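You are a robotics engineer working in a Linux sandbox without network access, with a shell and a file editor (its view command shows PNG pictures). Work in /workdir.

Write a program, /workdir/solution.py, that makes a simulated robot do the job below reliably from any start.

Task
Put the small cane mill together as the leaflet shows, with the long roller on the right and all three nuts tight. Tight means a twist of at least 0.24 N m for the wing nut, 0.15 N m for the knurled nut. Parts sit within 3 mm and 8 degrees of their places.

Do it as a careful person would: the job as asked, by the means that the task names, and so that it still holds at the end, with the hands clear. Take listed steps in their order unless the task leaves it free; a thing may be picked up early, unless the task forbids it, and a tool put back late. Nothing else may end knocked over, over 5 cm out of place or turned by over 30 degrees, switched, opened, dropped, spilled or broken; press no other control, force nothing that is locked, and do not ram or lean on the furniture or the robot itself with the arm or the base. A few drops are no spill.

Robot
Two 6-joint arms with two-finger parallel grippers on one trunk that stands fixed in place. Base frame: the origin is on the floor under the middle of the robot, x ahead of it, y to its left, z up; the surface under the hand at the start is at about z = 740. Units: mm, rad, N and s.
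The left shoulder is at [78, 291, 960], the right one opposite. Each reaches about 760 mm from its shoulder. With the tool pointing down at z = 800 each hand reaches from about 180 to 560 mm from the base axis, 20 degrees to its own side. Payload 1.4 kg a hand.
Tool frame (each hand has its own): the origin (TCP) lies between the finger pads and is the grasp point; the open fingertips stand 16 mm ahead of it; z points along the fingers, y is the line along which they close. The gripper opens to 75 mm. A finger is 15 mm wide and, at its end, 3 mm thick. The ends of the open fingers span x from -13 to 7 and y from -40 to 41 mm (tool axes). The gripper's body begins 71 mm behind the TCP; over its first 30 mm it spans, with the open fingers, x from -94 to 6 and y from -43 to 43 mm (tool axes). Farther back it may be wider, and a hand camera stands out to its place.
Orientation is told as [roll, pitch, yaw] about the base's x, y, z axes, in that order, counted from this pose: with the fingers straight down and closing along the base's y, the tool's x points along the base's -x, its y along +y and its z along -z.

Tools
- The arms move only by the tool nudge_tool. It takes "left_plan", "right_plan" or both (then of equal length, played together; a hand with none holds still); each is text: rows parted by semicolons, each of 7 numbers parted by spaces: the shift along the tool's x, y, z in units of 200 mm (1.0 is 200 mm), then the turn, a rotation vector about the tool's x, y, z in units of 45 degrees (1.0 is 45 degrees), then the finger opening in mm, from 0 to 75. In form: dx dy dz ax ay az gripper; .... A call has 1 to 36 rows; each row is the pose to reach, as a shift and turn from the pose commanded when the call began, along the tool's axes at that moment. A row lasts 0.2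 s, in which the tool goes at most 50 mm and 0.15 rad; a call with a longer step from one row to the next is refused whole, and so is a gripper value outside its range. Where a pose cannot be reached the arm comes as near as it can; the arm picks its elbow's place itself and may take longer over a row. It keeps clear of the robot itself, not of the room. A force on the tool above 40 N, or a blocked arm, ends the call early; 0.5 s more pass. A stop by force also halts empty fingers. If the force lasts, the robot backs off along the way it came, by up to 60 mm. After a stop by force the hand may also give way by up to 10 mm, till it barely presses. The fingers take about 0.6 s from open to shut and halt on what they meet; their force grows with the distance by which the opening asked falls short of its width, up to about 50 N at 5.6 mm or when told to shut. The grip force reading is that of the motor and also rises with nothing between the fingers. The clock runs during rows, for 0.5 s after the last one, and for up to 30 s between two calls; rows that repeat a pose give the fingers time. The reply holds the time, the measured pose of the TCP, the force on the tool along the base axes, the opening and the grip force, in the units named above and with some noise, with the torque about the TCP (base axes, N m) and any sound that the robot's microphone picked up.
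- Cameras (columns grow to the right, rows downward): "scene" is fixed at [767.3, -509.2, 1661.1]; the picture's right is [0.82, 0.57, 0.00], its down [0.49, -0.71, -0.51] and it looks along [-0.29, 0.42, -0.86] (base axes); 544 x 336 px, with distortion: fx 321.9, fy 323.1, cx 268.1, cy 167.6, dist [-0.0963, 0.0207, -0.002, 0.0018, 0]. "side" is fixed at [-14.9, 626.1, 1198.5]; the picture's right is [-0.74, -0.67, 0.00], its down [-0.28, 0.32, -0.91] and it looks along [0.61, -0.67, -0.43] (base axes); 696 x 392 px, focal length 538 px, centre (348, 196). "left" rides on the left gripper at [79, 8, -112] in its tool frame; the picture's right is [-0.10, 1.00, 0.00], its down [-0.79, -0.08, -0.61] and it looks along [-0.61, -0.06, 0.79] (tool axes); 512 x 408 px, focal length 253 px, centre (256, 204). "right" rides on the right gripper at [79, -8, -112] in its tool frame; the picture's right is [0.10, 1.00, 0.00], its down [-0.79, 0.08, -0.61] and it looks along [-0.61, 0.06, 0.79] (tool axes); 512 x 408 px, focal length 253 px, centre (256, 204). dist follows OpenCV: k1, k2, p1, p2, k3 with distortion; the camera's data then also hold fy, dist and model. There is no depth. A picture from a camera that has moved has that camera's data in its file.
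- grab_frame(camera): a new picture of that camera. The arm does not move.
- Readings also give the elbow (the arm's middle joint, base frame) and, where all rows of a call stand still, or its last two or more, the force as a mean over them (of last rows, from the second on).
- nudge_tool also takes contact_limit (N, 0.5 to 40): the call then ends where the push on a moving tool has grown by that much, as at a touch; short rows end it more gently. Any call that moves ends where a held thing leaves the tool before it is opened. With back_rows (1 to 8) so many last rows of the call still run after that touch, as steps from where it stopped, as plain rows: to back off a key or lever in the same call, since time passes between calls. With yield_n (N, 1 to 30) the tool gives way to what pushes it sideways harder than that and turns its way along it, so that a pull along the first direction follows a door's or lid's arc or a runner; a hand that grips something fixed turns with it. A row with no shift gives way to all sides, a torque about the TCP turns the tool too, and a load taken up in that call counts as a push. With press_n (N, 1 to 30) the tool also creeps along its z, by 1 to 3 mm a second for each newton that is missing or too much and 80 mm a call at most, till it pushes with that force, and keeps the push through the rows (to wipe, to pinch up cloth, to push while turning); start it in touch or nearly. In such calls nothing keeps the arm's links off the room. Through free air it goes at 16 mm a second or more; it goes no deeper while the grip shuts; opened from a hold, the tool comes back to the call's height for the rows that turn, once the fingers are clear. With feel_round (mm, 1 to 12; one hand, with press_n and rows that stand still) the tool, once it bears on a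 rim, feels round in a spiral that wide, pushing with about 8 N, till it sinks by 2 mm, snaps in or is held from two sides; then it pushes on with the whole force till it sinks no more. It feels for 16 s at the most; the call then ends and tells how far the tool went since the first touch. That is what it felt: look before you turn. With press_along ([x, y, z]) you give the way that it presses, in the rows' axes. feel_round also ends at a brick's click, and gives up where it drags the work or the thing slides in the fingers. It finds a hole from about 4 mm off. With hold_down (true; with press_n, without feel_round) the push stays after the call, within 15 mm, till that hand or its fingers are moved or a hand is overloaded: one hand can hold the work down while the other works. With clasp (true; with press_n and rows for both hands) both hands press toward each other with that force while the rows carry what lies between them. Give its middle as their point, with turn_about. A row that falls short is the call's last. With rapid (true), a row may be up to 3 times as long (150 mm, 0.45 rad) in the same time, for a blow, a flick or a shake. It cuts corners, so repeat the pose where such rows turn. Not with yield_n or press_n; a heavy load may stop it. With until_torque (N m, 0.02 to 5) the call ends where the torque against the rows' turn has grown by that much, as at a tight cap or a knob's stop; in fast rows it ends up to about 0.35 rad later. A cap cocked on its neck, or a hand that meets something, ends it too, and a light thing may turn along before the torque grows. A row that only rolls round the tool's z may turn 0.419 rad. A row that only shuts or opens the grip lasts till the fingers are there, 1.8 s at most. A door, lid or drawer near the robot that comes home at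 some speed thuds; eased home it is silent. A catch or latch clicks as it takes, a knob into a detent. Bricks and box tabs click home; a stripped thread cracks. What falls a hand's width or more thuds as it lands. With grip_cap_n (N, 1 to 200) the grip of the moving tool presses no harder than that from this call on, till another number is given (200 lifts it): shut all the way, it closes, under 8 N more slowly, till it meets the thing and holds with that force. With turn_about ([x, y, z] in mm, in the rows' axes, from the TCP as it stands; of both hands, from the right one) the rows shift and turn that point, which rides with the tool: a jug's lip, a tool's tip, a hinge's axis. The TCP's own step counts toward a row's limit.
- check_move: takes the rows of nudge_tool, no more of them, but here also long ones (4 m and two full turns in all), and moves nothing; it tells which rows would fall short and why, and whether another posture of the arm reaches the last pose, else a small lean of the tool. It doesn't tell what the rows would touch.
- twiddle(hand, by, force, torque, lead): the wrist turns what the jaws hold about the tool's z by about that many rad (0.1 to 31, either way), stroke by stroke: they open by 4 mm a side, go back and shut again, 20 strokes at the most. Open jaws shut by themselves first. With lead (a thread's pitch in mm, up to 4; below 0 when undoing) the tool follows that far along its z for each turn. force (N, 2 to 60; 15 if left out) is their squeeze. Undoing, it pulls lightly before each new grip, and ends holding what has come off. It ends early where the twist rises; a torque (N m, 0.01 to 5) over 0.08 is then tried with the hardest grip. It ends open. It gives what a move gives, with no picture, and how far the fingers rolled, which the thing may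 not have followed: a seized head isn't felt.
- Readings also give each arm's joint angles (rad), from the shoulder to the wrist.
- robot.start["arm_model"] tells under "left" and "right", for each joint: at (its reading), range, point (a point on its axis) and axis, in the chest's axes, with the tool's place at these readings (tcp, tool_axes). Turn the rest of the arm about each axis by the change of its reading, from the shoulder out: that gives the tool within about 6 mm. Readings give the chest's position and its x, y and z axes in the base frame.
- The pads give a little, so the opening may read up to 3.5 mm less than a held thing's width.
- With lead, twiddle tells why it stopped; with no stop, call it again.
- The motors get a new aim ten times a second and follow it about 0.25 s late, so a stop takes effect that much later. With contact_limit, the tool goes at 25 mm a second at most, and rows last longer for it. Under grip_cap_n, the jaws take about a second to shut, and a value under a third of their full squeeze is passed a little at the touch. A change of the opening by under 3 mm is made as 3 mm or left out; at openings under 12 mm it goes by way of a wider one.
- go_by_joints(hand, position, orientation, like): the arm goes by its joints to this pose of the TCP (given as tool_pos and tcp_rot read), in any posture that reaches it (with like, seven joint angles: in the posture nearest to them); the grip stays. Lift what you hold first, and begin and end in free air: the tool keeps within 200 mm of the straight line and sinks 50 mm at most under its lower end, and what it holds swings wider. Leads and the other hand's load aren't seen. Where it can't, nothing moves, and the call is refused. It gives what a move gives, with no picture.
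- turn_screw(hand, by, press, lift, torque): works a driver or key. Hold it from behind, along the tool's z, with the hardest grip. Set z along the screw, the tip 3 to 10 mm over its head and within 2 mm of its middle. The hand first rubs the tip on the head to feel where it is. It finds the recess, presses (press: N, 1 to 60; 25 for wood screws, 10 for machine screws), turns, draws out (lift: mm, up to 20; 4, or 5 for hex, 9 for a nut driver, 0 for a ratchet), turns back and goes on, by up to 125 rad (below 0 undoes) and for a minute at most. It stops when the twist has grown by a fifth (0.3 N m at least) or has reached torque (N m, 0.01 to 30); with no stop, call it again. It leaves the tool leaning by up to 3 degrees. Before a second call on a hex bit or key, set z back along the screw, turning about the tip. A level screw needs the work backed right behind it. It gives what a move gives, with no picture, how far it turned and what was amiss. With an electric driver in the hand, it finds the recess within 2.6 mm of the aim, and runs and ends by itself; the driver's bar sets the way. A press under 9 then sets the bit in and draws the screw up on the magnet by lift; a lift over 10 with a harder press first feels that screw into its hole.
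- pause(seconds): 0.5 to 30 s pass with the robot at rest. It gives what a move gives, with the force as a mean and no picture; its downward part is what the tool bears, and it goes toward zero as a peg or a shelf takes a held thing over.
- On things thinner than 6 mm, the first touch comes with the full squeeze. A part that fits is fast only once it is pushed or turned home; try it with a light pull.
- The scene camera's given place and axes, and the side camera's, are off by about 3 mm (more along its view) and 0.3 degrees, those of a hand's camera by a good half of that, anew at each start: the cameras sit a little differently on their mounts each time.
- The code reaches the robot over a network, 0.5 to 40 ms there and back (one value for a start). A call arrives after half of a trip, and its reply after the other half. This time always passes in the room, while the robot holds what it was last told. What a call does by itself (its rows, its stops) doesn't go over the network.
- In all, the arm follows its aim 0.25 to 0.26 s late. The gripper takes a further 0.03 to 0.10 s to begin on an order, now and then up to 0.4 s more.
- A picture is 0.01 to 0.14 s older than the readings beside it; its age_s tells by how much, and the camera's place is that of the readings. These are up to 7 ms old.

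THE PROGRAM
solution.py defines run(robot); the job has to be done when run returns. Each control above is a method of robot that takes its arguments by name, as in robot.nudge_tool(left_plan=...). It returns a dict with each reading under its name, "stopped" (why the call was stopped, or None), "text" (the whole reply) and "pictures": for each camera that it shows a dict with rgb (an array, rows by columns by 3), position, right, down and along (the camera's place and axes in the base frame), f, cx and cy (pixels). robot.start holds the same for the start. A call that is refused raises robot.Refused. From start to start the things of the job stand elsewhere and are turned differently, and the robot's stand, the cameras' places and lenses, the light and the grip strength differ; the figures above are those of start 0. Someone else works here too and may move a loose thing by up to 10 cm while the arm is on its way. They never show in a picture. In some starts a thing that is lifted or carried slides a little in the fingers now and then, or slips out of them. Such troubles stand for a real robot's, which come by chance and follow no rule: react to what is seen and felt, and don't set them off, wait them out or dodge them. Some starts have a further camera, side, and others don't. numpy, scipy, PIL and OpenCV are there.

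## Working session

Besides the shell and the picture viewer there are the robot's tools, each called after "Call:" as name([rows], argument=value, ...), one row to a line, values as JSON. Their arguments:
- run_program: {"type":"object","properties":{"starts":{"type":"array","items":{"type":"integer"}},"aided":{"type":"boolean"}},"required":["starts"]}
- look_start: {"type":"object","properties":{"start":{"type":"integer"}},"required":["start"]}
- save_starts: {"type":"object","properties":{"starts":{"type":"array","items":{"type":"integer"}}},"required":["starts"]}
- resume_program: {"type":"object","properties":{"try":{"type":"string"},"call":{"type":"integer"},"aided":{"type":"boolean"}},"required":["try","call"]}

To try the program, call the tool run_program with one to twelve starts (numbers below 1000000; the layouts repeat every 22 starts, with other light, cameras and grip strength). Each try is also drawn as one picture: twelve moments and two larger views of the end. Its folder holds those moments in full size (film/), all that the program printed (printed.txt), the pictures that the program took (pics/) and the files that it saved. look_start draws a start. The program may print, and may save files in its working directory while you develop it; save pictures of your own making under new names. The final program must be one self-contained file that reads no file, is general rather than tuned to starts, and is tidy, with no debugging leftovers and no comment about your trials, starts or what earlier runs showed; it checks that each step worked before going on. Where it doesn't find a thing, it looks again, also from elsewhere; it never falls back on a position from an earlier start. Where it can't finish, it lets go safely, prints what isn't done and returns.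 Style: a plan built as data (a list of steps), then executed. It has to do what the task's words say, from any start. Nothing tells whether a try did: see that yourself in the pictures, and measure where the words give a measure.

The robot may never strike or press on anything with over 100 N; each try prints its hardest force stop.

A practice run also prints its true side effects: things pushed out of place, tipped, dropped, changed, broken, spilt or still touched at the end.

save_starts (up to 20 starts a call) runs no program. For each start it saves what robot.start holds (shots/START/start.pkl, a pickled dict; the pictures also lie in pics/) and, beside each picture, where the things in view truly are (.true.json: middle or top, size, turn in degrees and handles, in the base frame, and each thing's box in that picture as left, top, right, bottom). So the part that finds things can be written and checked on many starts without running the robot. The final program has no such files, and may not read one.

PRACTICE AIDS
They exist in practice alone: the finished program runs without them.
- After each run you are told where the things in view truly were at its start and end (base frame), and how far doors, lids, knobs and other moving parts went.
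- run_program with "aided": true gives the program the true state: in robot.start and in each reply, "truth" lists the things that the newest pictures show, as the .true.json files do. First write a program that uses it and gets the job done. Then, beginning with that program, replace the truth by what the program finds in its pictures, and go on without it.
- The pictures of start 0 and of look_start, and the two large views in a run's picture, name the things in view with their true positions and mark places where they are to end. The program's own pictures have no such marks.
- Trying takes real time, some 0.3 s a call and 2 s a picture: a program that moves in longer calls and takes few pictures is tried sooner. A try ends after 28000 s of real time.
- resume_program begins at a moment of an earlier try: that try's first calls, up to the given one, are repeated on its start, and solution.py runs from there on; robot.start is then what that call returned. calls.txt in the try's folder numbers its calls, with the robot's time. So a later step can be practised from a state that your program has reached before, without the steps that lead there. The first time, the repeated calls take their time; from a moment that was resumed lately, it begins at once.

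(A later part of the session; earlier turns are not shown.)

```bash
cd /workdir && ls && wc -l src/*.py mill.py && cat full.py && cat harness.py
```

```text
Cs.pkl
__pycache__
build.py
bushes.py
cal.pkl
cal1.py
cal2.py
col1.py
cyc.py
data.py
det1.py
det2.py
det3.py
det4.py
dev.py
err1.py
err2.py
err3.py
fing.py
fing2.py
full.py
grip1.py
harness.py
init_base.py
kin.py
kin0.py
lg.sh
mill.py
mills.pkl
mills.py
models.py
old
ov.py
pics
pl2.py
plan1.py
probe.pkl
probe1.py
probe2.py
probe3.py
proto.py
rl1.py
rl2.py
rob.py
runs
shots
show.py
showcal.py
slides.py
solution.py
src
start0
sub.py
t1.py
t2.py
t3.py
t4.py
t5.py
tr.py
v
vis.py
    31 src/00_head.py
   145 src/10_geometry.py
   284 src/20_shapes.py
   207 src/30_sight.py
    99 src/40_belief.py
   240 src/50_arm.py
   265 src/60_world.py
   208 src/70_routes.py
   129 src/75_grips.py
   166 src/80_handling.py
   203 src/85_fitting.py
   146 src/90_nuts.py
   115 src/95_plan.py
  2238 mill.py
  4476 total
import sys; sys.path.insert(0,'/workdir')
from harness import *
def run(robot): go(robot)
from dev import *
import io,json,re,traceback,functools
LOG=None; R=None
def log(*a):
    global LOG
    if LOG is None: LOG=open('log.txt','a',buffering=1)
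    print('#%d %.0fs'%(R.n,R.clock),*a,file=LOG)
class Spy:
    def __init__(s,r,n=0): s.r,s.n,s.start,s.Refused,s.truth,s.last,s.clock=r,n,r.start,r.Refused,r.start.get('truth'),None,0; s.wait=0; s.cpu=time.process_time(); s.worst=0
    def __getattr__(s,k):
        f=getattr(s.r,k)
        def g(**kw):
            s.n+=1; t=time.time(); c=time.process_time()-s.cpu
            if c>15: log('cpu gap %.0f'%c)
            try: r=f(**kw)
            except s.Refused as e: log('REFUSED',k,e); raise
            finally: s.wait+=time.time()-t; s.cpu=time.process_time()
            s.truth=r.get('truth') or s.truth
            if 'clock' in r: s.clock=r['clock']; s.last=r
            if r.get('stopped'): log('STOPPED',r['stopped'])
            for key in r:
                if key not in KEYS and key!='taken' and 'joints allow' not in key and 'mean force' not in key: log('key',key,str(r[key])[:200])
            return r
        return g
KEYS={'clock','stopped','text','pictures','truth','chest position','chest axes'}|{a+'_'+b for a in('left','right') for b in('tool_pos','tcp_rot','force','moment','opening','finger_force','joint angles','elbow')}
class P(pickle.Pickler):
    def persistent_id(s,o):
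        if isinstance(o,Spy): return 'robot'
        if isinstance(o,Shape): return next(k for k,v in SHAPES.items() if v is o)
def save(state,robot,tag=''):
    with open(f'state{robot.n}.pkl','wb') as f: P(f).dump(state)
    open('states.txt','a').write(f'{robot.n} {tag}\n')
def load(run,n,robot=None,start=None):
    class U(pickle.Unpickler):
        def persistent_load(s,k): return robot if k=='robot' else SHAPES[k]
    return U(open(f'/workdir/runs/{int(run):03d}_start{start_no() if start is None else start}/state{n}.pkl','rb')).load()
def dump(w,p,arm,focus,shares):
    with open('looks.pkl','ab') as f: pickle.dump(dict(png=cv2.imencode('.jpg',p.rgb[:,:,::-1],[1,95,cv2.IMWRITE_JPEG_SAMPLING_FACTOR,cv2.IMWRITE_JPEG_SAMPLING_FACTOR_444])[1],lens=dict(f=p.focal,cx=p.middle[0]+.5,cy=p.middle[1]+.5),n=w.robot.n,side=arm.side,cam=p.camera.pose,shares=shares,truth=w.robot.truth if w.robot.start.get('truth') else None,focus=[(t.kind,t.pose) for t in focus],things=[(t.kind,t.pose) for t in w.things],hands=[(t.kind,t.pose) for a in w.arms for t in a.parts if not(t.kind=='camera' and a is arm)]),f)
def tru(w,t):
    c=[x for x in (w.robot.truth or []) if NAMES.get(x['name'])==t.kind]
    if not c: return ''
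    x=min(c,key=lambda x:np.linalg.norm(true_pose(x)[1][:3,3]-t.position)); T=true_pose(x)[1]
    return '| err %s tilt %s yaw %s'%((t.position-T[:3,3]).round(1),x['tilt'],x['yaw'])
def rel(w,t):
    T=w.on_mill(t); return '%s lean %.1f yaw %.0f'%(T[:3,3].round(1),lean_of(T)/DEG,yaw_of(T)/DEG)
S=dict(pic=None,fits=[],inlook=False)
def wrap_(owner,name):
    def deco(g):
        f=getattr(owner,name); h=lambda *a,**k: g(f,*a,**k); h.__name__=name; setattr(owner,name,h); return h
    return deco
@wrap_(World,'shoot')
def _(f,w,arm,but=None):
    S['fits']=[]; p=S['pic']=f(w,arm,but)
    if not S['inlook']: dump(w,p,arm,[],[]); log('shoot',arm.side,' '.join('%s %.2f'%(k[:4],v) for k,v in S['fits']))
    return p
@wrap_(World,'learn')
def _(f,w,p,t,fit):
    if fit: S['fits'].append((t.kind,fit.share))
    return f(w,p,t,fit)
@wrap_(World,'share_shown')
def _(f,w,p,t,fit):
    S['fit']=fit; return f(w,p,t,fit)
@wrap_(World,'look')
def _(f,w,arm,t,settled=True):
    S['inlook']=True
    try: r=f(w,arm,t,settled)
    finally: S['inlook']=False
    fit=S['fit']; dump(w,S['pic'],arm,[t],[fit and fit.share]); S['pic']=None
    log('look',arm.side[0],t.kind,'' if settled else 'uns','OK' if r else 'NO',fit and '%.2f/%d'%(fit.share,fit.count),'mill %.2f'%dict(S['fits']).get('mill',0),rel(w,t),tru(w,t))
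    return r
@wrap_(World,'search')
def _(f,w,pics):
    before=list(w.lost); f(w,pics)
    for t in before:
        if t not in w.lost: log('found',t.kind,t.position.round(0),'%.0f'%(yaw_of(t.pose)/DEG),true_err(t))
    log('still lost',[t.kind for t in w.lost])
def true_err(t):
    c=[np.linalg.norm(T[:2,3]-t.position[:2]) for k,T in truth_of(start_no()) if k==t.kind]
    return 'off %.0f'%min(c)+(' WRONG' if min(c)>15 else '')
def start_no(): return int(re.search(r'start(\d+)',os.getcwd()).group(1))
@wrap_(Arm,'ease')
def _(f,a,goal):
    f(a,goal); d=difference(pose(goal[:3,3]),pose(a.position,a.pose[:3,:3]@goal[:3,:3].T))
    log('ease',a.side[0],'miss',d[:3].round(1),(d[3:]/DEG).round(1),'trail',(a.trail*1e3).round(0),'w %.1f'%a.weight,'q3 %.2f'%a.q[2])
for name in ('dip','press','lift','set_grip','glide'):
    @wrap_(Arm,name)
    def _(f,a,*x,name=name,**k):
        z=a.position; f(a,*x,**k); log(name,a.side[0],'' if name=='glide' else '%.1f'%x[0],'moved',(a.position-z).round(1),'F',a.force,'open',a.opening)
@wrap_(Arm,'drag')
def _(f,a,*x,**k):
    z=a.position; h=heading_of(a.pose); r=f(a,*x,**k); log('drag',a.side[0],'moved',(a.position-z).round(1),'turn %.0f'%(wrap(heading_of(a.pose)-h)/DEG),'F',a.force,'M',a.moment,'open',a.opening); return r
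@wrap_(Insertion,'miss')
def _(f,i):
    r=f(i); log('miss %.2f'%r); return r
@wrap_(mill,'take')
def _(f,w,t,c):
    T=upright(t.pose)@c.tool; log('TAKE',t.kind,c.arm.side,'cost %.1f'%c.cost,'at',t.position.round(0),'head %.0f tilt %.0f'%(heading_of(T)/DEG,np.arccos(-T[2,2])/DEG),'goal',c.goal[:3,3].round(0)); return f(w,t,c)
@wrap_(mill,'travel')
def _(f,w,a,goal,*x):
    t=time.process_time(); n=R.clock; f(w,a,goal,*x); log('travel',a.side[0],goal[:3,3].round(0),'miss',(a.position-goal[:3,3]).round(0),'cpu %.1f sim %.0f'%(time.process_time()-t,R.clock-n))
@wrap_(mill,'attempt')
def _(f,w,action,*d):
    def g(w,*d):
        try: action(w,*d)
        except Trouble as e: log('TROUBLE',e,'@',' < '.join(x.name for x in traceback.extract_tb(e.__traceback__)[::-1] if 'mill.py' in x.filename)); raise
    return f(w,g,*d)
def go(robot,run=None,call=0,first=None,last=99,before=None):
    global R
    R=robot=Spy(robot,call); t0=time.time()
    if run is None: w,k=World(robot,[s.details[0].kind for s in PLAN if s.action is fit_part]),0
    else: w,k=load(run,call,robot); w.robot=robot
    if before: before(w)
    for k in range(k if first is None else first,min(last+1,len(PLAN))):
        step=PLAN[k]; log('=====',k,step.name); c,n=robot.clock,robot.n
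        try: ok=mill.carry_out(w,step)
        except Exception: log(traceback.format_exc()); print(traceback.format_exc()[-900:]); return w
        print(k,'ok' if ok else 'FAILED','#%d %.0fs'%(robot.n,robot.clock),end='; ' if ok else '\n')
        if not ok: give_up(w); break
        save((w,k+1),robot,step.name)
    print('\nreal %.0f s, waited %.0f, cpu %.0f'%(time.time()-t0,robot.wait,time.process_time()))
    return w
```

```bash
cd /workdir; cat src/95_plan.py
```

```text
# -------------------------------------------------------------------------------------- plan

def take_stock(world):
    for arm in world.arms:
        arm.jump(arm.posture(parking(arm)))
    survey(world, VIEWS + VIEWS[:1], lambda: not world.lost)
    if not world.things:
        raise Trouble('the mill is nowhere to be seen')


def clear_hands(world):
    for arm in world.arms:
        park(world, arm)


def withdraw(world, arm):
    """Takes an empty hand away, or puts back what it holds."""
    if arm.held and arm.opening < arm.width / 2:
        world.lose(arm.held)
        arm.held = None
        arm.bear(0)
    if arm.held:
        arm.relax()
        if arm.held.position[2] < TABLE + 180:
            arm.lift(45)
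        set_down(world, arm, arm.origin)
    elif arm is not world.steadying and not parked(arm):
        arm.release(max(arm.grip, arm.opening + GAPE * (arm.grip == 0)))
    park(world, arm)


def recover(world):
    """After a trouble, frees both hands, the wider open one first; tells whether that worked."""
    arms = sorted(world.arms, key=lambda arm: -arm.grip)
    return any(all([attempt(world, withdraw, arm) for arm in arms]) for _ in range(3))


STRAINER = Seat('strainer', (-60, 0, 39.6), 48.2, Insertion.lower)
LEFT_BUSH = Seat('bush', (0, 24, 40.6), 51.3, Insertion.press)
RIGHT_BUSH = Seat('bush', (0, -24, 40.6), 51.3, Insertion.press)
SHORT_ROLLER = Seat('short roller', (0, 24, 47), 61, Insertion.land, -30 * DEG)
LONG_ROLLER = Seat('long roller', (0, -24, 47), 61, Insertion.land, 45 * DEG)
PLATE = Seat('plate', (0, 0, 118.2), 174, Insertion.lower, QUARTER)
LEFT_WING_NUT = Seat('wing nut', (0, 85.1, 136), 142.7, Insertion.lower, tight=128.7)
RIGHT_WING_NUT = Seat('wing nut', (0, -85.1, 136), 142.7, Insertion.lower, tight=128.7)
LEFT_GEAR = Seat('gear', (0, 24, 129.8), 149, Insertion.lower, SHORT_ROLLER.yaw, SHORT_ROLLER)
RIGHT_GEAR = Seat('gear', (0, -24, 129.8), 174, Insertion.lower, LONG_ROLLER.yaw, LONG_ROLLER)
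CRANK = Seat('crank', (0, -24, 148.4), 174, Insertion.lower, LONG_ROLLER.yaw, LONG_ROLLER)
KNURLED_NUT = Seat('knurled nut', (0, -24, 168.6), 174, Insertion.lower, tight=162.8)

# The torques are wrist readings, which include about 0.17 N m of the joints' own friction.
Step = namedtuple('Step', 'name action details', defaults=[()])
PLAN = [
    Step('find the mill and its parts', take_stock),
    Step('put the strainer into the spout', fit_part, [STRAINER]),
    Step('press in the left bush', fit_part, [LEFT_BUSH]),
    Step('see that the left bush is home', push_home, [LEFT_BUSH]),
    Step('press in the right bush', fit_part, [RIGHT_BUSH]),
    Step('see that the right bush is home', push_home, [RIGHT_BUSH]),
    Step('stand the short roller on the left', fit_part, [SHORT_ROLLER]),
    Step('see that the short roller is upright', straighten, [SHORT_ROLLER]),
    Step('stand the long roller on the right', fit_part, [LONG_ROLLER]),
    Step('see that the long roller is upright', straighten, [LONG_ROLLER]),
    Step('lay the bridge plate on', fit_part, [PLATE]),
    Step('put the left wing nut on', fit_part, [LEFT_WING_NUT]),
    Step('tighten the left wing nut', tighten, [LEFT_WING_NUT, 0.8]),
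    Step('put the right wing nut on', fit_part, [RIGHT_WING_NUT]),
    Step('tighten the right wing nut', tighten, [RIGHT_WING_NUT, 0.8]),
    Step('put the left gear on', fit_part, [LEFT_GEAR]),
    Step('put the right gear on', fit_part, [RIGHT_GEAR]),
    Step('put the crank on', fit_part, [CRANK]),
    Step('put the knurled nut on', fit_part, [KNURLED_NUT]),
    Step('hold the crank', hold_crank, [CRANK, KNURLED_NUT]),
    Step('tighten the knurled nut', tighten, [KNURLED_NUT, 0.58]),
    Step('let go of the crank', free_crank),
    Step('turn the crank as the leaflet shows it', turn_crank, [CRANK, KNURLED_NUT, 15 * DEG]),
    Step('take the hands away', clear_hands),
]
ATTEMPTS = 5


def attempt(world, action, *details):
    """Tells whether the action went through."""
    try:
        action(world, *details)
        return True
    except (Trouble, world.robot.Refused) as trouble:
        print(f'  {trouble}')
        return False


def carry_out(world, step):
    world.tried = []
    for _ in range(ATTEMPTS):
        if attempt(world, step.action, *step.details):
            return True
        if not recover(world):
            break
    return False


def give_up(world):
    attempt(world, free_crank)
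    recover(world)


def run(robot):
    world = World(robot, [step.details[0].kind for step in PLAN if step.action is fit_part])
    for number, step in enumerate(PLAN):
        print(step.name)
        if not carry_out(world, step):
            give_up(world)
            print('Not done: ' + '; '.join(step.name for step in PLAN[number:]))
            return
    print('The mill is put together.')
```

```bash
cd /workdir && cat src/00_head.py src/10_geometry.py src/50_arm.py
```

```text
"""Assemble the small cane mill with two soft arms and their hand cameras.

The arms' readings are several millimetres and degrees off, so everything is placed by sight:
edge models of the mill, its parts and the fingers are fitted to the hand cameras' pictures, and
one Kalman filter holds where the things and the hands are.  The job itself is the list PLAN at
the end of this file.  Units are mm, rad, N and s; torques are in N m.
"""
import heapq
import itertools
from collections import namedtuple

import cv2
import numpy as np
from scipy.optimize import linear_sum_assignment
from scipy.spatial import ConvexHull
from scipy.spatial.distance import cdist
from scipy.spatial.transform import Rotation

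TABLE = 740.0
UP = np.array([0.0, 0.0, 1.0])
FINGERS_DOWN = np.diag([-1.0, 1.0, -1.0])
NIB = np.array([1.5, 0, 15.8])
SHOULDER = np.eye(6)[1]
QUARTER = np.pi / 2
DEG = np.pi / 180


class Trouble(Exception):
    """A step did not work out."""


# ---------------------------------------------------------------------------------- geometry

def rot(vector):
    return cv2.Rodrigues(np.array(vector, float))[0]


def rotvec(R):
    return Rotation.from_matrix(R[:3, :3]).as_rotvec()


def rot_z(angle):
    return rot([0, 0, angle])


def pose(position=(0, 0, 0), R=np.eye(3)):
    T = np.eye(4)
    T[:3, :3], T[:3, 3] = R, position
    return T


def flat_pose(x=0.0, y=0.0, z=0.0, yaw=0.0):
    return pose((x, y, z), rot_z(yaw))


def inverse(T):
    return pose(-T[:3, :3].T @ T[:3, 3], T[:3, :3].T)


def apply(T, points):
    return np.asarray(points) @ T[:3, :3].T + T[:3, 3]


def shifted(T, shift):
    return pose(T[:3, 3] + shift, T[:3, :3])


def swung(T, centre, angle):
    """The pose turned about the upright axis through the centre."""
    return flat_pose(*centre, angle) @ shifted(T, -centre)


def upright(T):
    return flat_pose(*T[:3, 3], yaw_of(T))


def between(A, B, share):
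    """The pose that lies this share of the way from A to B."""
    turn = rotvec(B[:3, :3] @ A[:3, :3].T)
    return pose(A[:3, 3] + share * (B[:3, 3] - A[:3, 3]), rot(share * turn) @ A[:3, :3])


def unit(v):
    return v / np.maximum(np.linalg.norm(v, axis=-1, keepdims=True), 1e-9)


def wrap(angle, period=2 * np.pi):
    return (angle + period / 2) % period - period / 2


def yaw_of(T):
    return np.arctan2(T[1, 0] - T[0, 1], T[0, 0] + T[1, 1])


def lean_of(T):
    return np.arccos(np.clip(T[2, 2], -1, 1))


def heading_of(T):
    return np.arctan2(-T[0, 1], T[1, 1])


def twists(axes, points):
    """Columns (velocity at the origin, spin) of turns about these axes through these points."""
    return np.vstack([np.cross(points, axes).T, np.transpose(axes)])


def adjoint(T):
    """Maps a small shift and turn in T's own axes to a twist in the base frame."""
    return np.hstack([np.vstack([T[:3, :3], np.zeros((3, 3))]), twists(T[:3, :3].T, T[:3, 3])])


def tool_axes(heading, tilt):
    """The tool pointing down, then tilted so that the fingers lead towards this heading."""
    return rot_z(heading) @ rot([0, -tilt, 0]) @ FINGERS_DOWN


class Linkage:
    """Kinematics of one arm, in closed form."""

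    LOW = np.array([-2.583, -1.535, 0.035, -1.535, 0.035, -2.059])
    HIGH = np.array([3.019, 2.059, 3.054, 1.535, 3.106, 2.059])
    UPPER, FORE, WRIST, TOOL = 264.0, np.array([245.0, 0, 60]), 74.0, np.array([-44, 0, -166.3])

    def __init__(self, side):
        self.sign = 1.0 if side == 'right' else -1.0
        self.foot = np.array([60.0, -300 * self.sign, 960])

    def chain(self, q):
        """The tool's pose, and a point on each joint's axis and that axis."""
        s = self.sign
        turret = rot_z(s * q[0])
        upper, fore, wrist = (turret @ rot([0, a, 0]) for a in np.cumsum(q[1:4] - [0, QUARTER, QUARTER]))
        shoulder = self.foot + 20 * turret[:, 0]
        elbow = shoulder + self.UPPER * upper[:, 2]
        pitch = elbow + fore @ self.FORE
        centre = pitch - self.WRIST * wrist[:, 2]
        hand = wrist @ rot([s * (QUARTER - q[4]), 0, 0]) @ rot_z(-s * q[5])
        points = np.array([self.foot, shoulder, elbow, pitch, centre, centre])
        axes = np.array([s * UP, *[turret[:, 1]] * 3, -s * wrist[:, 0], -s * hand[:, 2]])
        return pose(centre + hand @ self.TOOL, hand @ FINGERS_DOWN), points, axes

    def forward(self, q):
        return self.chain(q)[0]

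    def jacobian(self, q, point):
        """How this point, carried by the tool, shifts and how the tool turns with each joint."""
        _, points, axes = self.chain(q)
        return np.vstack([np.cross(axes, point - points).T, axes.T])

    def solve(self, T):
        """Joint angles for a tool pose; the elbow comes out straight where it is out of reach."""
        s = self.sign
        hand = T[:3, :3] @ FINGERS_DOWN
        centre = T[:3, 3] - hand @ self.TOOL - self.foot
        bearing = np.arctan2(centre[1], centre[0])
        M = rot_z(-bearing) @ hand
        pitch = np.arctan2(M[0, 2], M[2, 2])
        out = np.hypot(*centre[:2]) - 20 + self.WRIST * np.sin(pitch)
        up = centre[2] + self.WRIST * np.cos(pitch)
        a, b = self.UPPER, np.linalg.norm(self.FORE)
        bend = np.arccos(np.clip((out ** 2 + up ** 2 - a * a - b * b) / (2 * a * b), -1, 1))
        shoulder = np.arctan2(out, up) - np.arctan2(b * np.sin(bend), a + b * np.cos(bend))
        elbow = bend + np.arctan2(self.FORE[2], self.FORE[0])
        return np.array([s * bearing, shoulder, elbow, pitch - shoulder - elbow + np.pi,
                         QUARTER + s * np.arcsin(np.clip(M[1, 2], -1, 1)), -s * np.arctan2(M[1, 0], M[1, 1])])

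    @classmethod
    def within(cls, q, margin=0.015):
        return np.clip(q, cls.LOW + margin, cls.HIGH - margin)

    def room(self, q):
        """How far the joints are from their ends and from a stretched elbow."""
        return min((q - self.LOW).min(), (self.HIGH - q).min(), q[2] - 0.5)


# -------------------------------------------------------------------------------------- arms

class Arm(Frame):
    """One arm: moves it in spite of its soft, sticky joints, and estimates where its tool truly is.

    The true pose is the read one with constant joint offsets, a misplaced foot, and a stray
    error that changes with the posture.
    """

    STIFFNESS = np.array([80.0, 80, 80, 10, 10, 10])
    FRICTION = np.array([0.007, 0.013, 0.016, 0.017, 0.017, 0.014])
    SAG = np.array([0, -0.004, -0.003, 0, 0, 0])
    FLEX = 1 / 12
    STRAY = np.array([4, 4, 4, 0.008, 0.008, 0.008])
    RUN_UP = np.array([0.016, -0.036, -0.033, 0.06, 0.042, 0.037])
    JOINTS = [0, 1, 3, 4, 5, 6]

    def __init__(self, robot, belief, side):
        self.robot, self.belief, self.side, self.linkage = robot, belief, side, Linkage(side)
        self.errors = np.zeros(18)
        self.slot = belief.enrol(self, [*[0.02] * 3, *[0.045] * 3, *[8] * 3, *[0.01] * 3, *self.STRAY])
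        self.held, self.width, self.origin, self.weight = None, 0.0, None, 0.0
        self.trail, self.doubt, self.eased_at = np.array([0, 0, 0.003, -0.009, 0, 0]), np.zeros((7, 7)), np.zeros(6)
        self.fingers = [Thing(belief, kind, self) for kind in ('finger -', 'finger +')]
        self.parts = [*self.fingers, Thing(belief, 'palm', self), Thing(belief, 'camera', self)]
        self.read(robot.start)
        self.aim, self.seen_at, self.seen_lead, self.grip = self.q, self.q, 0, self.opening
        data = robot.start['pictures'][side]
        axes = Rotation.from_matrix(np.transpose([data['right'], data['down'], data['along']])).as_matrix()
        mount = inverse(self.linkage.forward(self.q)) @ pose(data['position'], axes)
        self.camera = Frame(belief, self, mount, [1.8] * 3 + [0.003] * 3)

    def read(self, reply):
        def value(name):
            return np.array(reply[f'{self.side}_{name}'], float)

        axes = Rotation.from_euler('xyz', value('tcp_rot')).as_matrix() @ FINGERS_DOWN
        self.q = self.linkage.solve(pose(value('tool_pos'), axes))
        self.opening, self.force, self.moment = float(value('opening')), value('force'), value('moment')
        for finger, side in zip(self.fingers, both(0.5)):
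            finger.local = pose((0, side * self.opening, 0))

    # where the tool truly is

    def fade(self, q):
        """How much of the stray error that was last seen still holds at this posture."""
        return np.exp(-np.linalg.norm(q - self.seen_at) ** 2 / 2)

    def true_pose(self, q):
        offsets, foot, stray = self.errors.reshape(3, 6)
        T, stray = self.linkage.forward(q + offsets), stray * self.fade(q)
        position = T[:3, 3] + foot[:3] + np.cross(foot[3:], T[:3, 3] - self.linkage.foot) + stray[:3]
        return pose(position, rot(foot[3:] + stray[3:]) @ T[:3, :3])

    @property
    def bent(self):
        """The joint angles with the links' flexing taken off."""
        return self.q - self.FLEX * (self.aim - self.q)

    @property
    def pose(self):
        return self.true_pose(self.bent)

    def jacobian(self):
        T, points, axes = self.linkage.chain(self.q + self.errors[:6])
        J = np.zeros((6, Belief.SIZE))
        J[:, self.slot] = np.hstack([twists(axes, points), adjoint(pose(self.linkage.foot)), adjoint(pose(T[:3, 3]))])
        return J

    def correct(self, change):
        self.errors = self.errors + change

    def catch_up(self):
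        """Lets the stray error grow uncertain by the way that the arm has gone since."""
        slot, fade = slice(self.slot.stop - 6, self.slot.stop), self.fade(self.bent)
        self.errors[12:] *= fade
        self.belief.transform(slot, fade * np.eye(Belief.SIZE)[slot])
        change = 2 * np.linalg.norm(self.bent - self.seen_at) + 3 * np.linalg.norm(self.aim - self.q - self.seen_lead)
        self.belief.loosen(slot, self.STRAY * min(1.2, 0.08 + change))
        self.seen_at, self.seen_lead = self.bent, self.aim - self.q

    def posture(self, T):
        """The joint angles to be read when the tool truly stands at this pose."""
        asked = T
        for _ in range(3):
            q = self.linkage.solve(asked) - self.errors[:6]
            asked = self.linkage.forward(q + self.errors[:6]) @ inverse(self.true_pose(q)) @ T
        return self.linkage.solve(asked) - self.errors[:6]

    # moving

    def effort(self, force=(0, 0, 0), torque=(0, 0, 0), point=None, q=None):
        """How far the joints' aims must lead for the tool to exert this force and torque."""
        q = self.q if q is None else q
        J = self.linkage.jacobian(q, self.linkage.forward(q)[:3, 3] + (0 if point is None else point - self.position))
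        return (J[:3].T @ force / 1000 + J[3:].T @ torque) / self.STIFFNESS

    def plan(self, rows):
        """Rows of joint aims and openings, as the robot wants them told."""
        start = self.linkage.forward(self.aim)
        steps = (np.r_[difference(start, self.linkage.forward(aim)) / np.repeat([200, np.pi / 4], 3), grip] for aim, grip in rows)
        return {self.side + '_plan': ';'.join(' '.join(f'{value:.6f}' for value in step) for step in steps)}

    def send(self, aims, grips=None, **options):
        """Plays the joint aims as rows, with one opening for all or one for each; tells why it was stopped."""
        rows, last = [], self.aim
        for aim, grip in zip(Linkage.within(aims), np.broadcast_to(self.grip if grips is None else grips, len(aims))):
            step = difference(self.linkage.forward(last), self.linkage.forward(aim))
            count = int(max(np.linalg.norm(step[:3]) / 42, np.linalg.norm(step[3:]) / 0.14)) + 1
            rows.extend((row, np.clip(grip, 0, 75)) for row in np.linspace(last, aim, count + 1)[1:])
            last = aim
        for first in range(0, len(rows), 36):
            batch = rows[first:first + 36]
            reply = self.robot.nudge_tool(**self.plan(batch), **options)
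            self.aim, self.grip = batch[-1]
            self.read(reply)
            if reply['stopped'] or any('out of reach' in key for key in reply):
                far_short = abs(self.aim - self.q).max() > 0.08
                self.jump(self.q)
                if reply['stopped'] or far_short:
                    return reply['stopped'] or 'out of reach'
        return None

    def jump(self, q):
        """Goes by the joints, which also makes the commanded pose known again."""
        T, like = self.linkage.forward(q), np.zeros(7)
        like[self.JOINTS], self.aim = q, q
        angles = Rotation.from_matrix(T[:3, :3] @ FINGERS_DOWN).as_euler('xyz')
        self.read(self.robot.go_by_joints(hand=self.side, position=T[:3, 3].tolist(), orientation=angles.tolist(),
                                          like=like.tolist()))

    def lead(self, q, way):
        """The aim that drags the joints through this posture, each in its way from -1 to 1."""
        load = self.effort(self.weight * UP, q=q)
        friction = self.FRICTION + 0.15 * abs(load) + 3 * abs(self.effort(UP, q=q)) * SHOULDER
        return q + self.SAG + load + way * friction

    def leads(self, postures, push=0):
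        """The aims that take the joints from the first posture through the others, pushing down with this force."""
        ways = np.clip(np.diff(postures, axis=0) / 0.001, -1, 1)
        return [self.lead(q, way) + self.effort(-push * UP, q=q) for q, way in zip(postures[1:], ways)]

    def move(self, aims, grips=None):
        stop = self.send(aims, grips)
        if stop:
            raise Trouble(f'the {self.side} arm was stopped: {stop}')

    def follow(self, postures, grips=None):
        """Goes through the postures, one for each row, and comes to rest with slack joints."""
        aims = self.leads([self.q, *postures])
        self.move(aims + aims[-1:] + [self.lead(postures[-1], 0)], grips and grips + grips[-1:] * 2)

    def drag(self, poses, push=0, **options):
        """Goes from the first true pose through the others and stays tense; tells why it was stopped."""
        aims = self.leads([self.posture(T) for T in poses], push)
        return self.send(aims + aims[-1:], **options)

    def line(self, start, goal, pace):
        """Postures along the straight way between two true poses, this many millimetres apart."""
        step = difference(start, goal)
        count = int(max(np.linalg.norm(step[:3]), 280 * np.linalg.norm(step[3:])) / pace) + 2
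        return [self.posture(between(start, goal, share)) for share in np.linspace(0, 1, count + 1)[1:]]

    def glide(self, goal, pace=6):
        self.follow(self.line(self.pose, goal, pace))

    def lift(self, height):
        """Goes straight up by at least about this much."""
        goal, sag = shifted(self.pose, height * UP), 0
        for _ in range(3):
            self.glide(shifted(goal, sag * UP), 4)
            sag += goal[2, 3] - self.position[2]
            if goal[2, 3] - self.position[2] < 6:
                return
        raise Trouble(f'the {self.side} hand does not come up')

    def bear(self, weight):
        """Takes a load on or off."""
        self.weight = weight
        self.doubt[6], self.doubt[:, 6] = 0, 0
        self.doubt[6, 6] = (0.2 * weight) ** 2

    def slack(self):
        """The aim at which the joints push on nothing."""
        return self.lead(self.bent + self.FLEX * (self.lead(self.q, 0) - self.q), 0)

    def relax(self):
        for _ in range(1 + (abs(self.aim - self.slack()).max() > 0.08)):
            self.move(np.linspace(self.aim, self.slack(), 3)[1:])

    def swoop(self, point):
        """How a point in the hand moves for each millimetre that the shoulder alone raises it, and that turn."""
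        way = self.linkage.jacobian(self.q, point - self.position + self.linkage.forward(self.q)[:3, 3])[:3, 1]
        return way / way[2], SHOULDER / way[2]

    def dip(self, depth, point):
        """Lowers a point in the hand by the shoulder alone, so that no other joint slips."""
        start = self.aim + self.lead(self.q, SHOULDER) - self.lead(self.q, 0)
        aims = list(np.linspace(start, start - depth * self.swoop(point)[1], int(depth / 2) + 2))
        self.move(aims + aims[-1:])

    def press(self, force, point):
        """Pushes straight down at this point, then goes slack."""
        aim = self.lead(self.q, SHOULDER) + self.effort(-force * UP, point=point)
        self.send([*np.linspace(self.aim, aim, 3 + int(force / 8))[1:], aim, aim])
        self.relax()

    def ease(self, goal):
        """Comes down on a true pose precisely: from a little above, every joint always turning the same way."""
        q = self.posture(goal)
        q = q + self.FLEX * (self.lead(q, 0) - q)
        back = self.RUN_UP.copy()
        J = self.linkage.jacobian(q, goal[:3, 3])[:2]
        back[4] *= -np.sign(J[:, 4] @ J[:, 0])
        way = -np.sign(back)
        start = [self.lead(each, np.sign(q + back - self.q)) for each in np.linspace(self.q, q + back, 3)[1:]]
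        final = [self.lead(q + share * back, way) + self.trail for share in np.linspace(1, 0, 5)]
        self.move(start + start[-1:] + final + final[-1:] * 3 + [self.lead(q, 0)])
        self.adapt(q)

    def adapt(self, q):
        """Learns from how far an easing missed this posture how the joints trail and what the load weighs."""
        self.doubt[:6, :6] += np.eye(6) * min(0.003, 0.0009 + 0.005 * np.linalg.norm(q - self.eased_at)) ** 2
        causes = np.c_[np.eye(6), self.effort(UP)]
        gain = self.doubt @ causes.T @ np.linalg.inv(causes @ self.doubt @ causes.T + 0.003 ** 2 * np.eye(6))
        miss = q - self.q
        change = gain @ miss / max(1, abs(miss).max() / 0.012)
        self.trail, self.weight = np.clip(self.trail + change[:6], -0.02, 0.02), self.weight + change[6]
        self.doubt, self.eased_at = self.doubt - gain @ causes @ self.doubt, q

        self.move([self.aim] * 2, opening)

    def release(self, opening):
        """Goes slack, so that nothing is flicked away, and opens the fingers."""
        slack = self.slack()
        if self.send([(self.aim + slack) / 2, *[slack] * 4], [self.grip] * 3 + [opening] * 2):
            self.set_grip(opening)
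```

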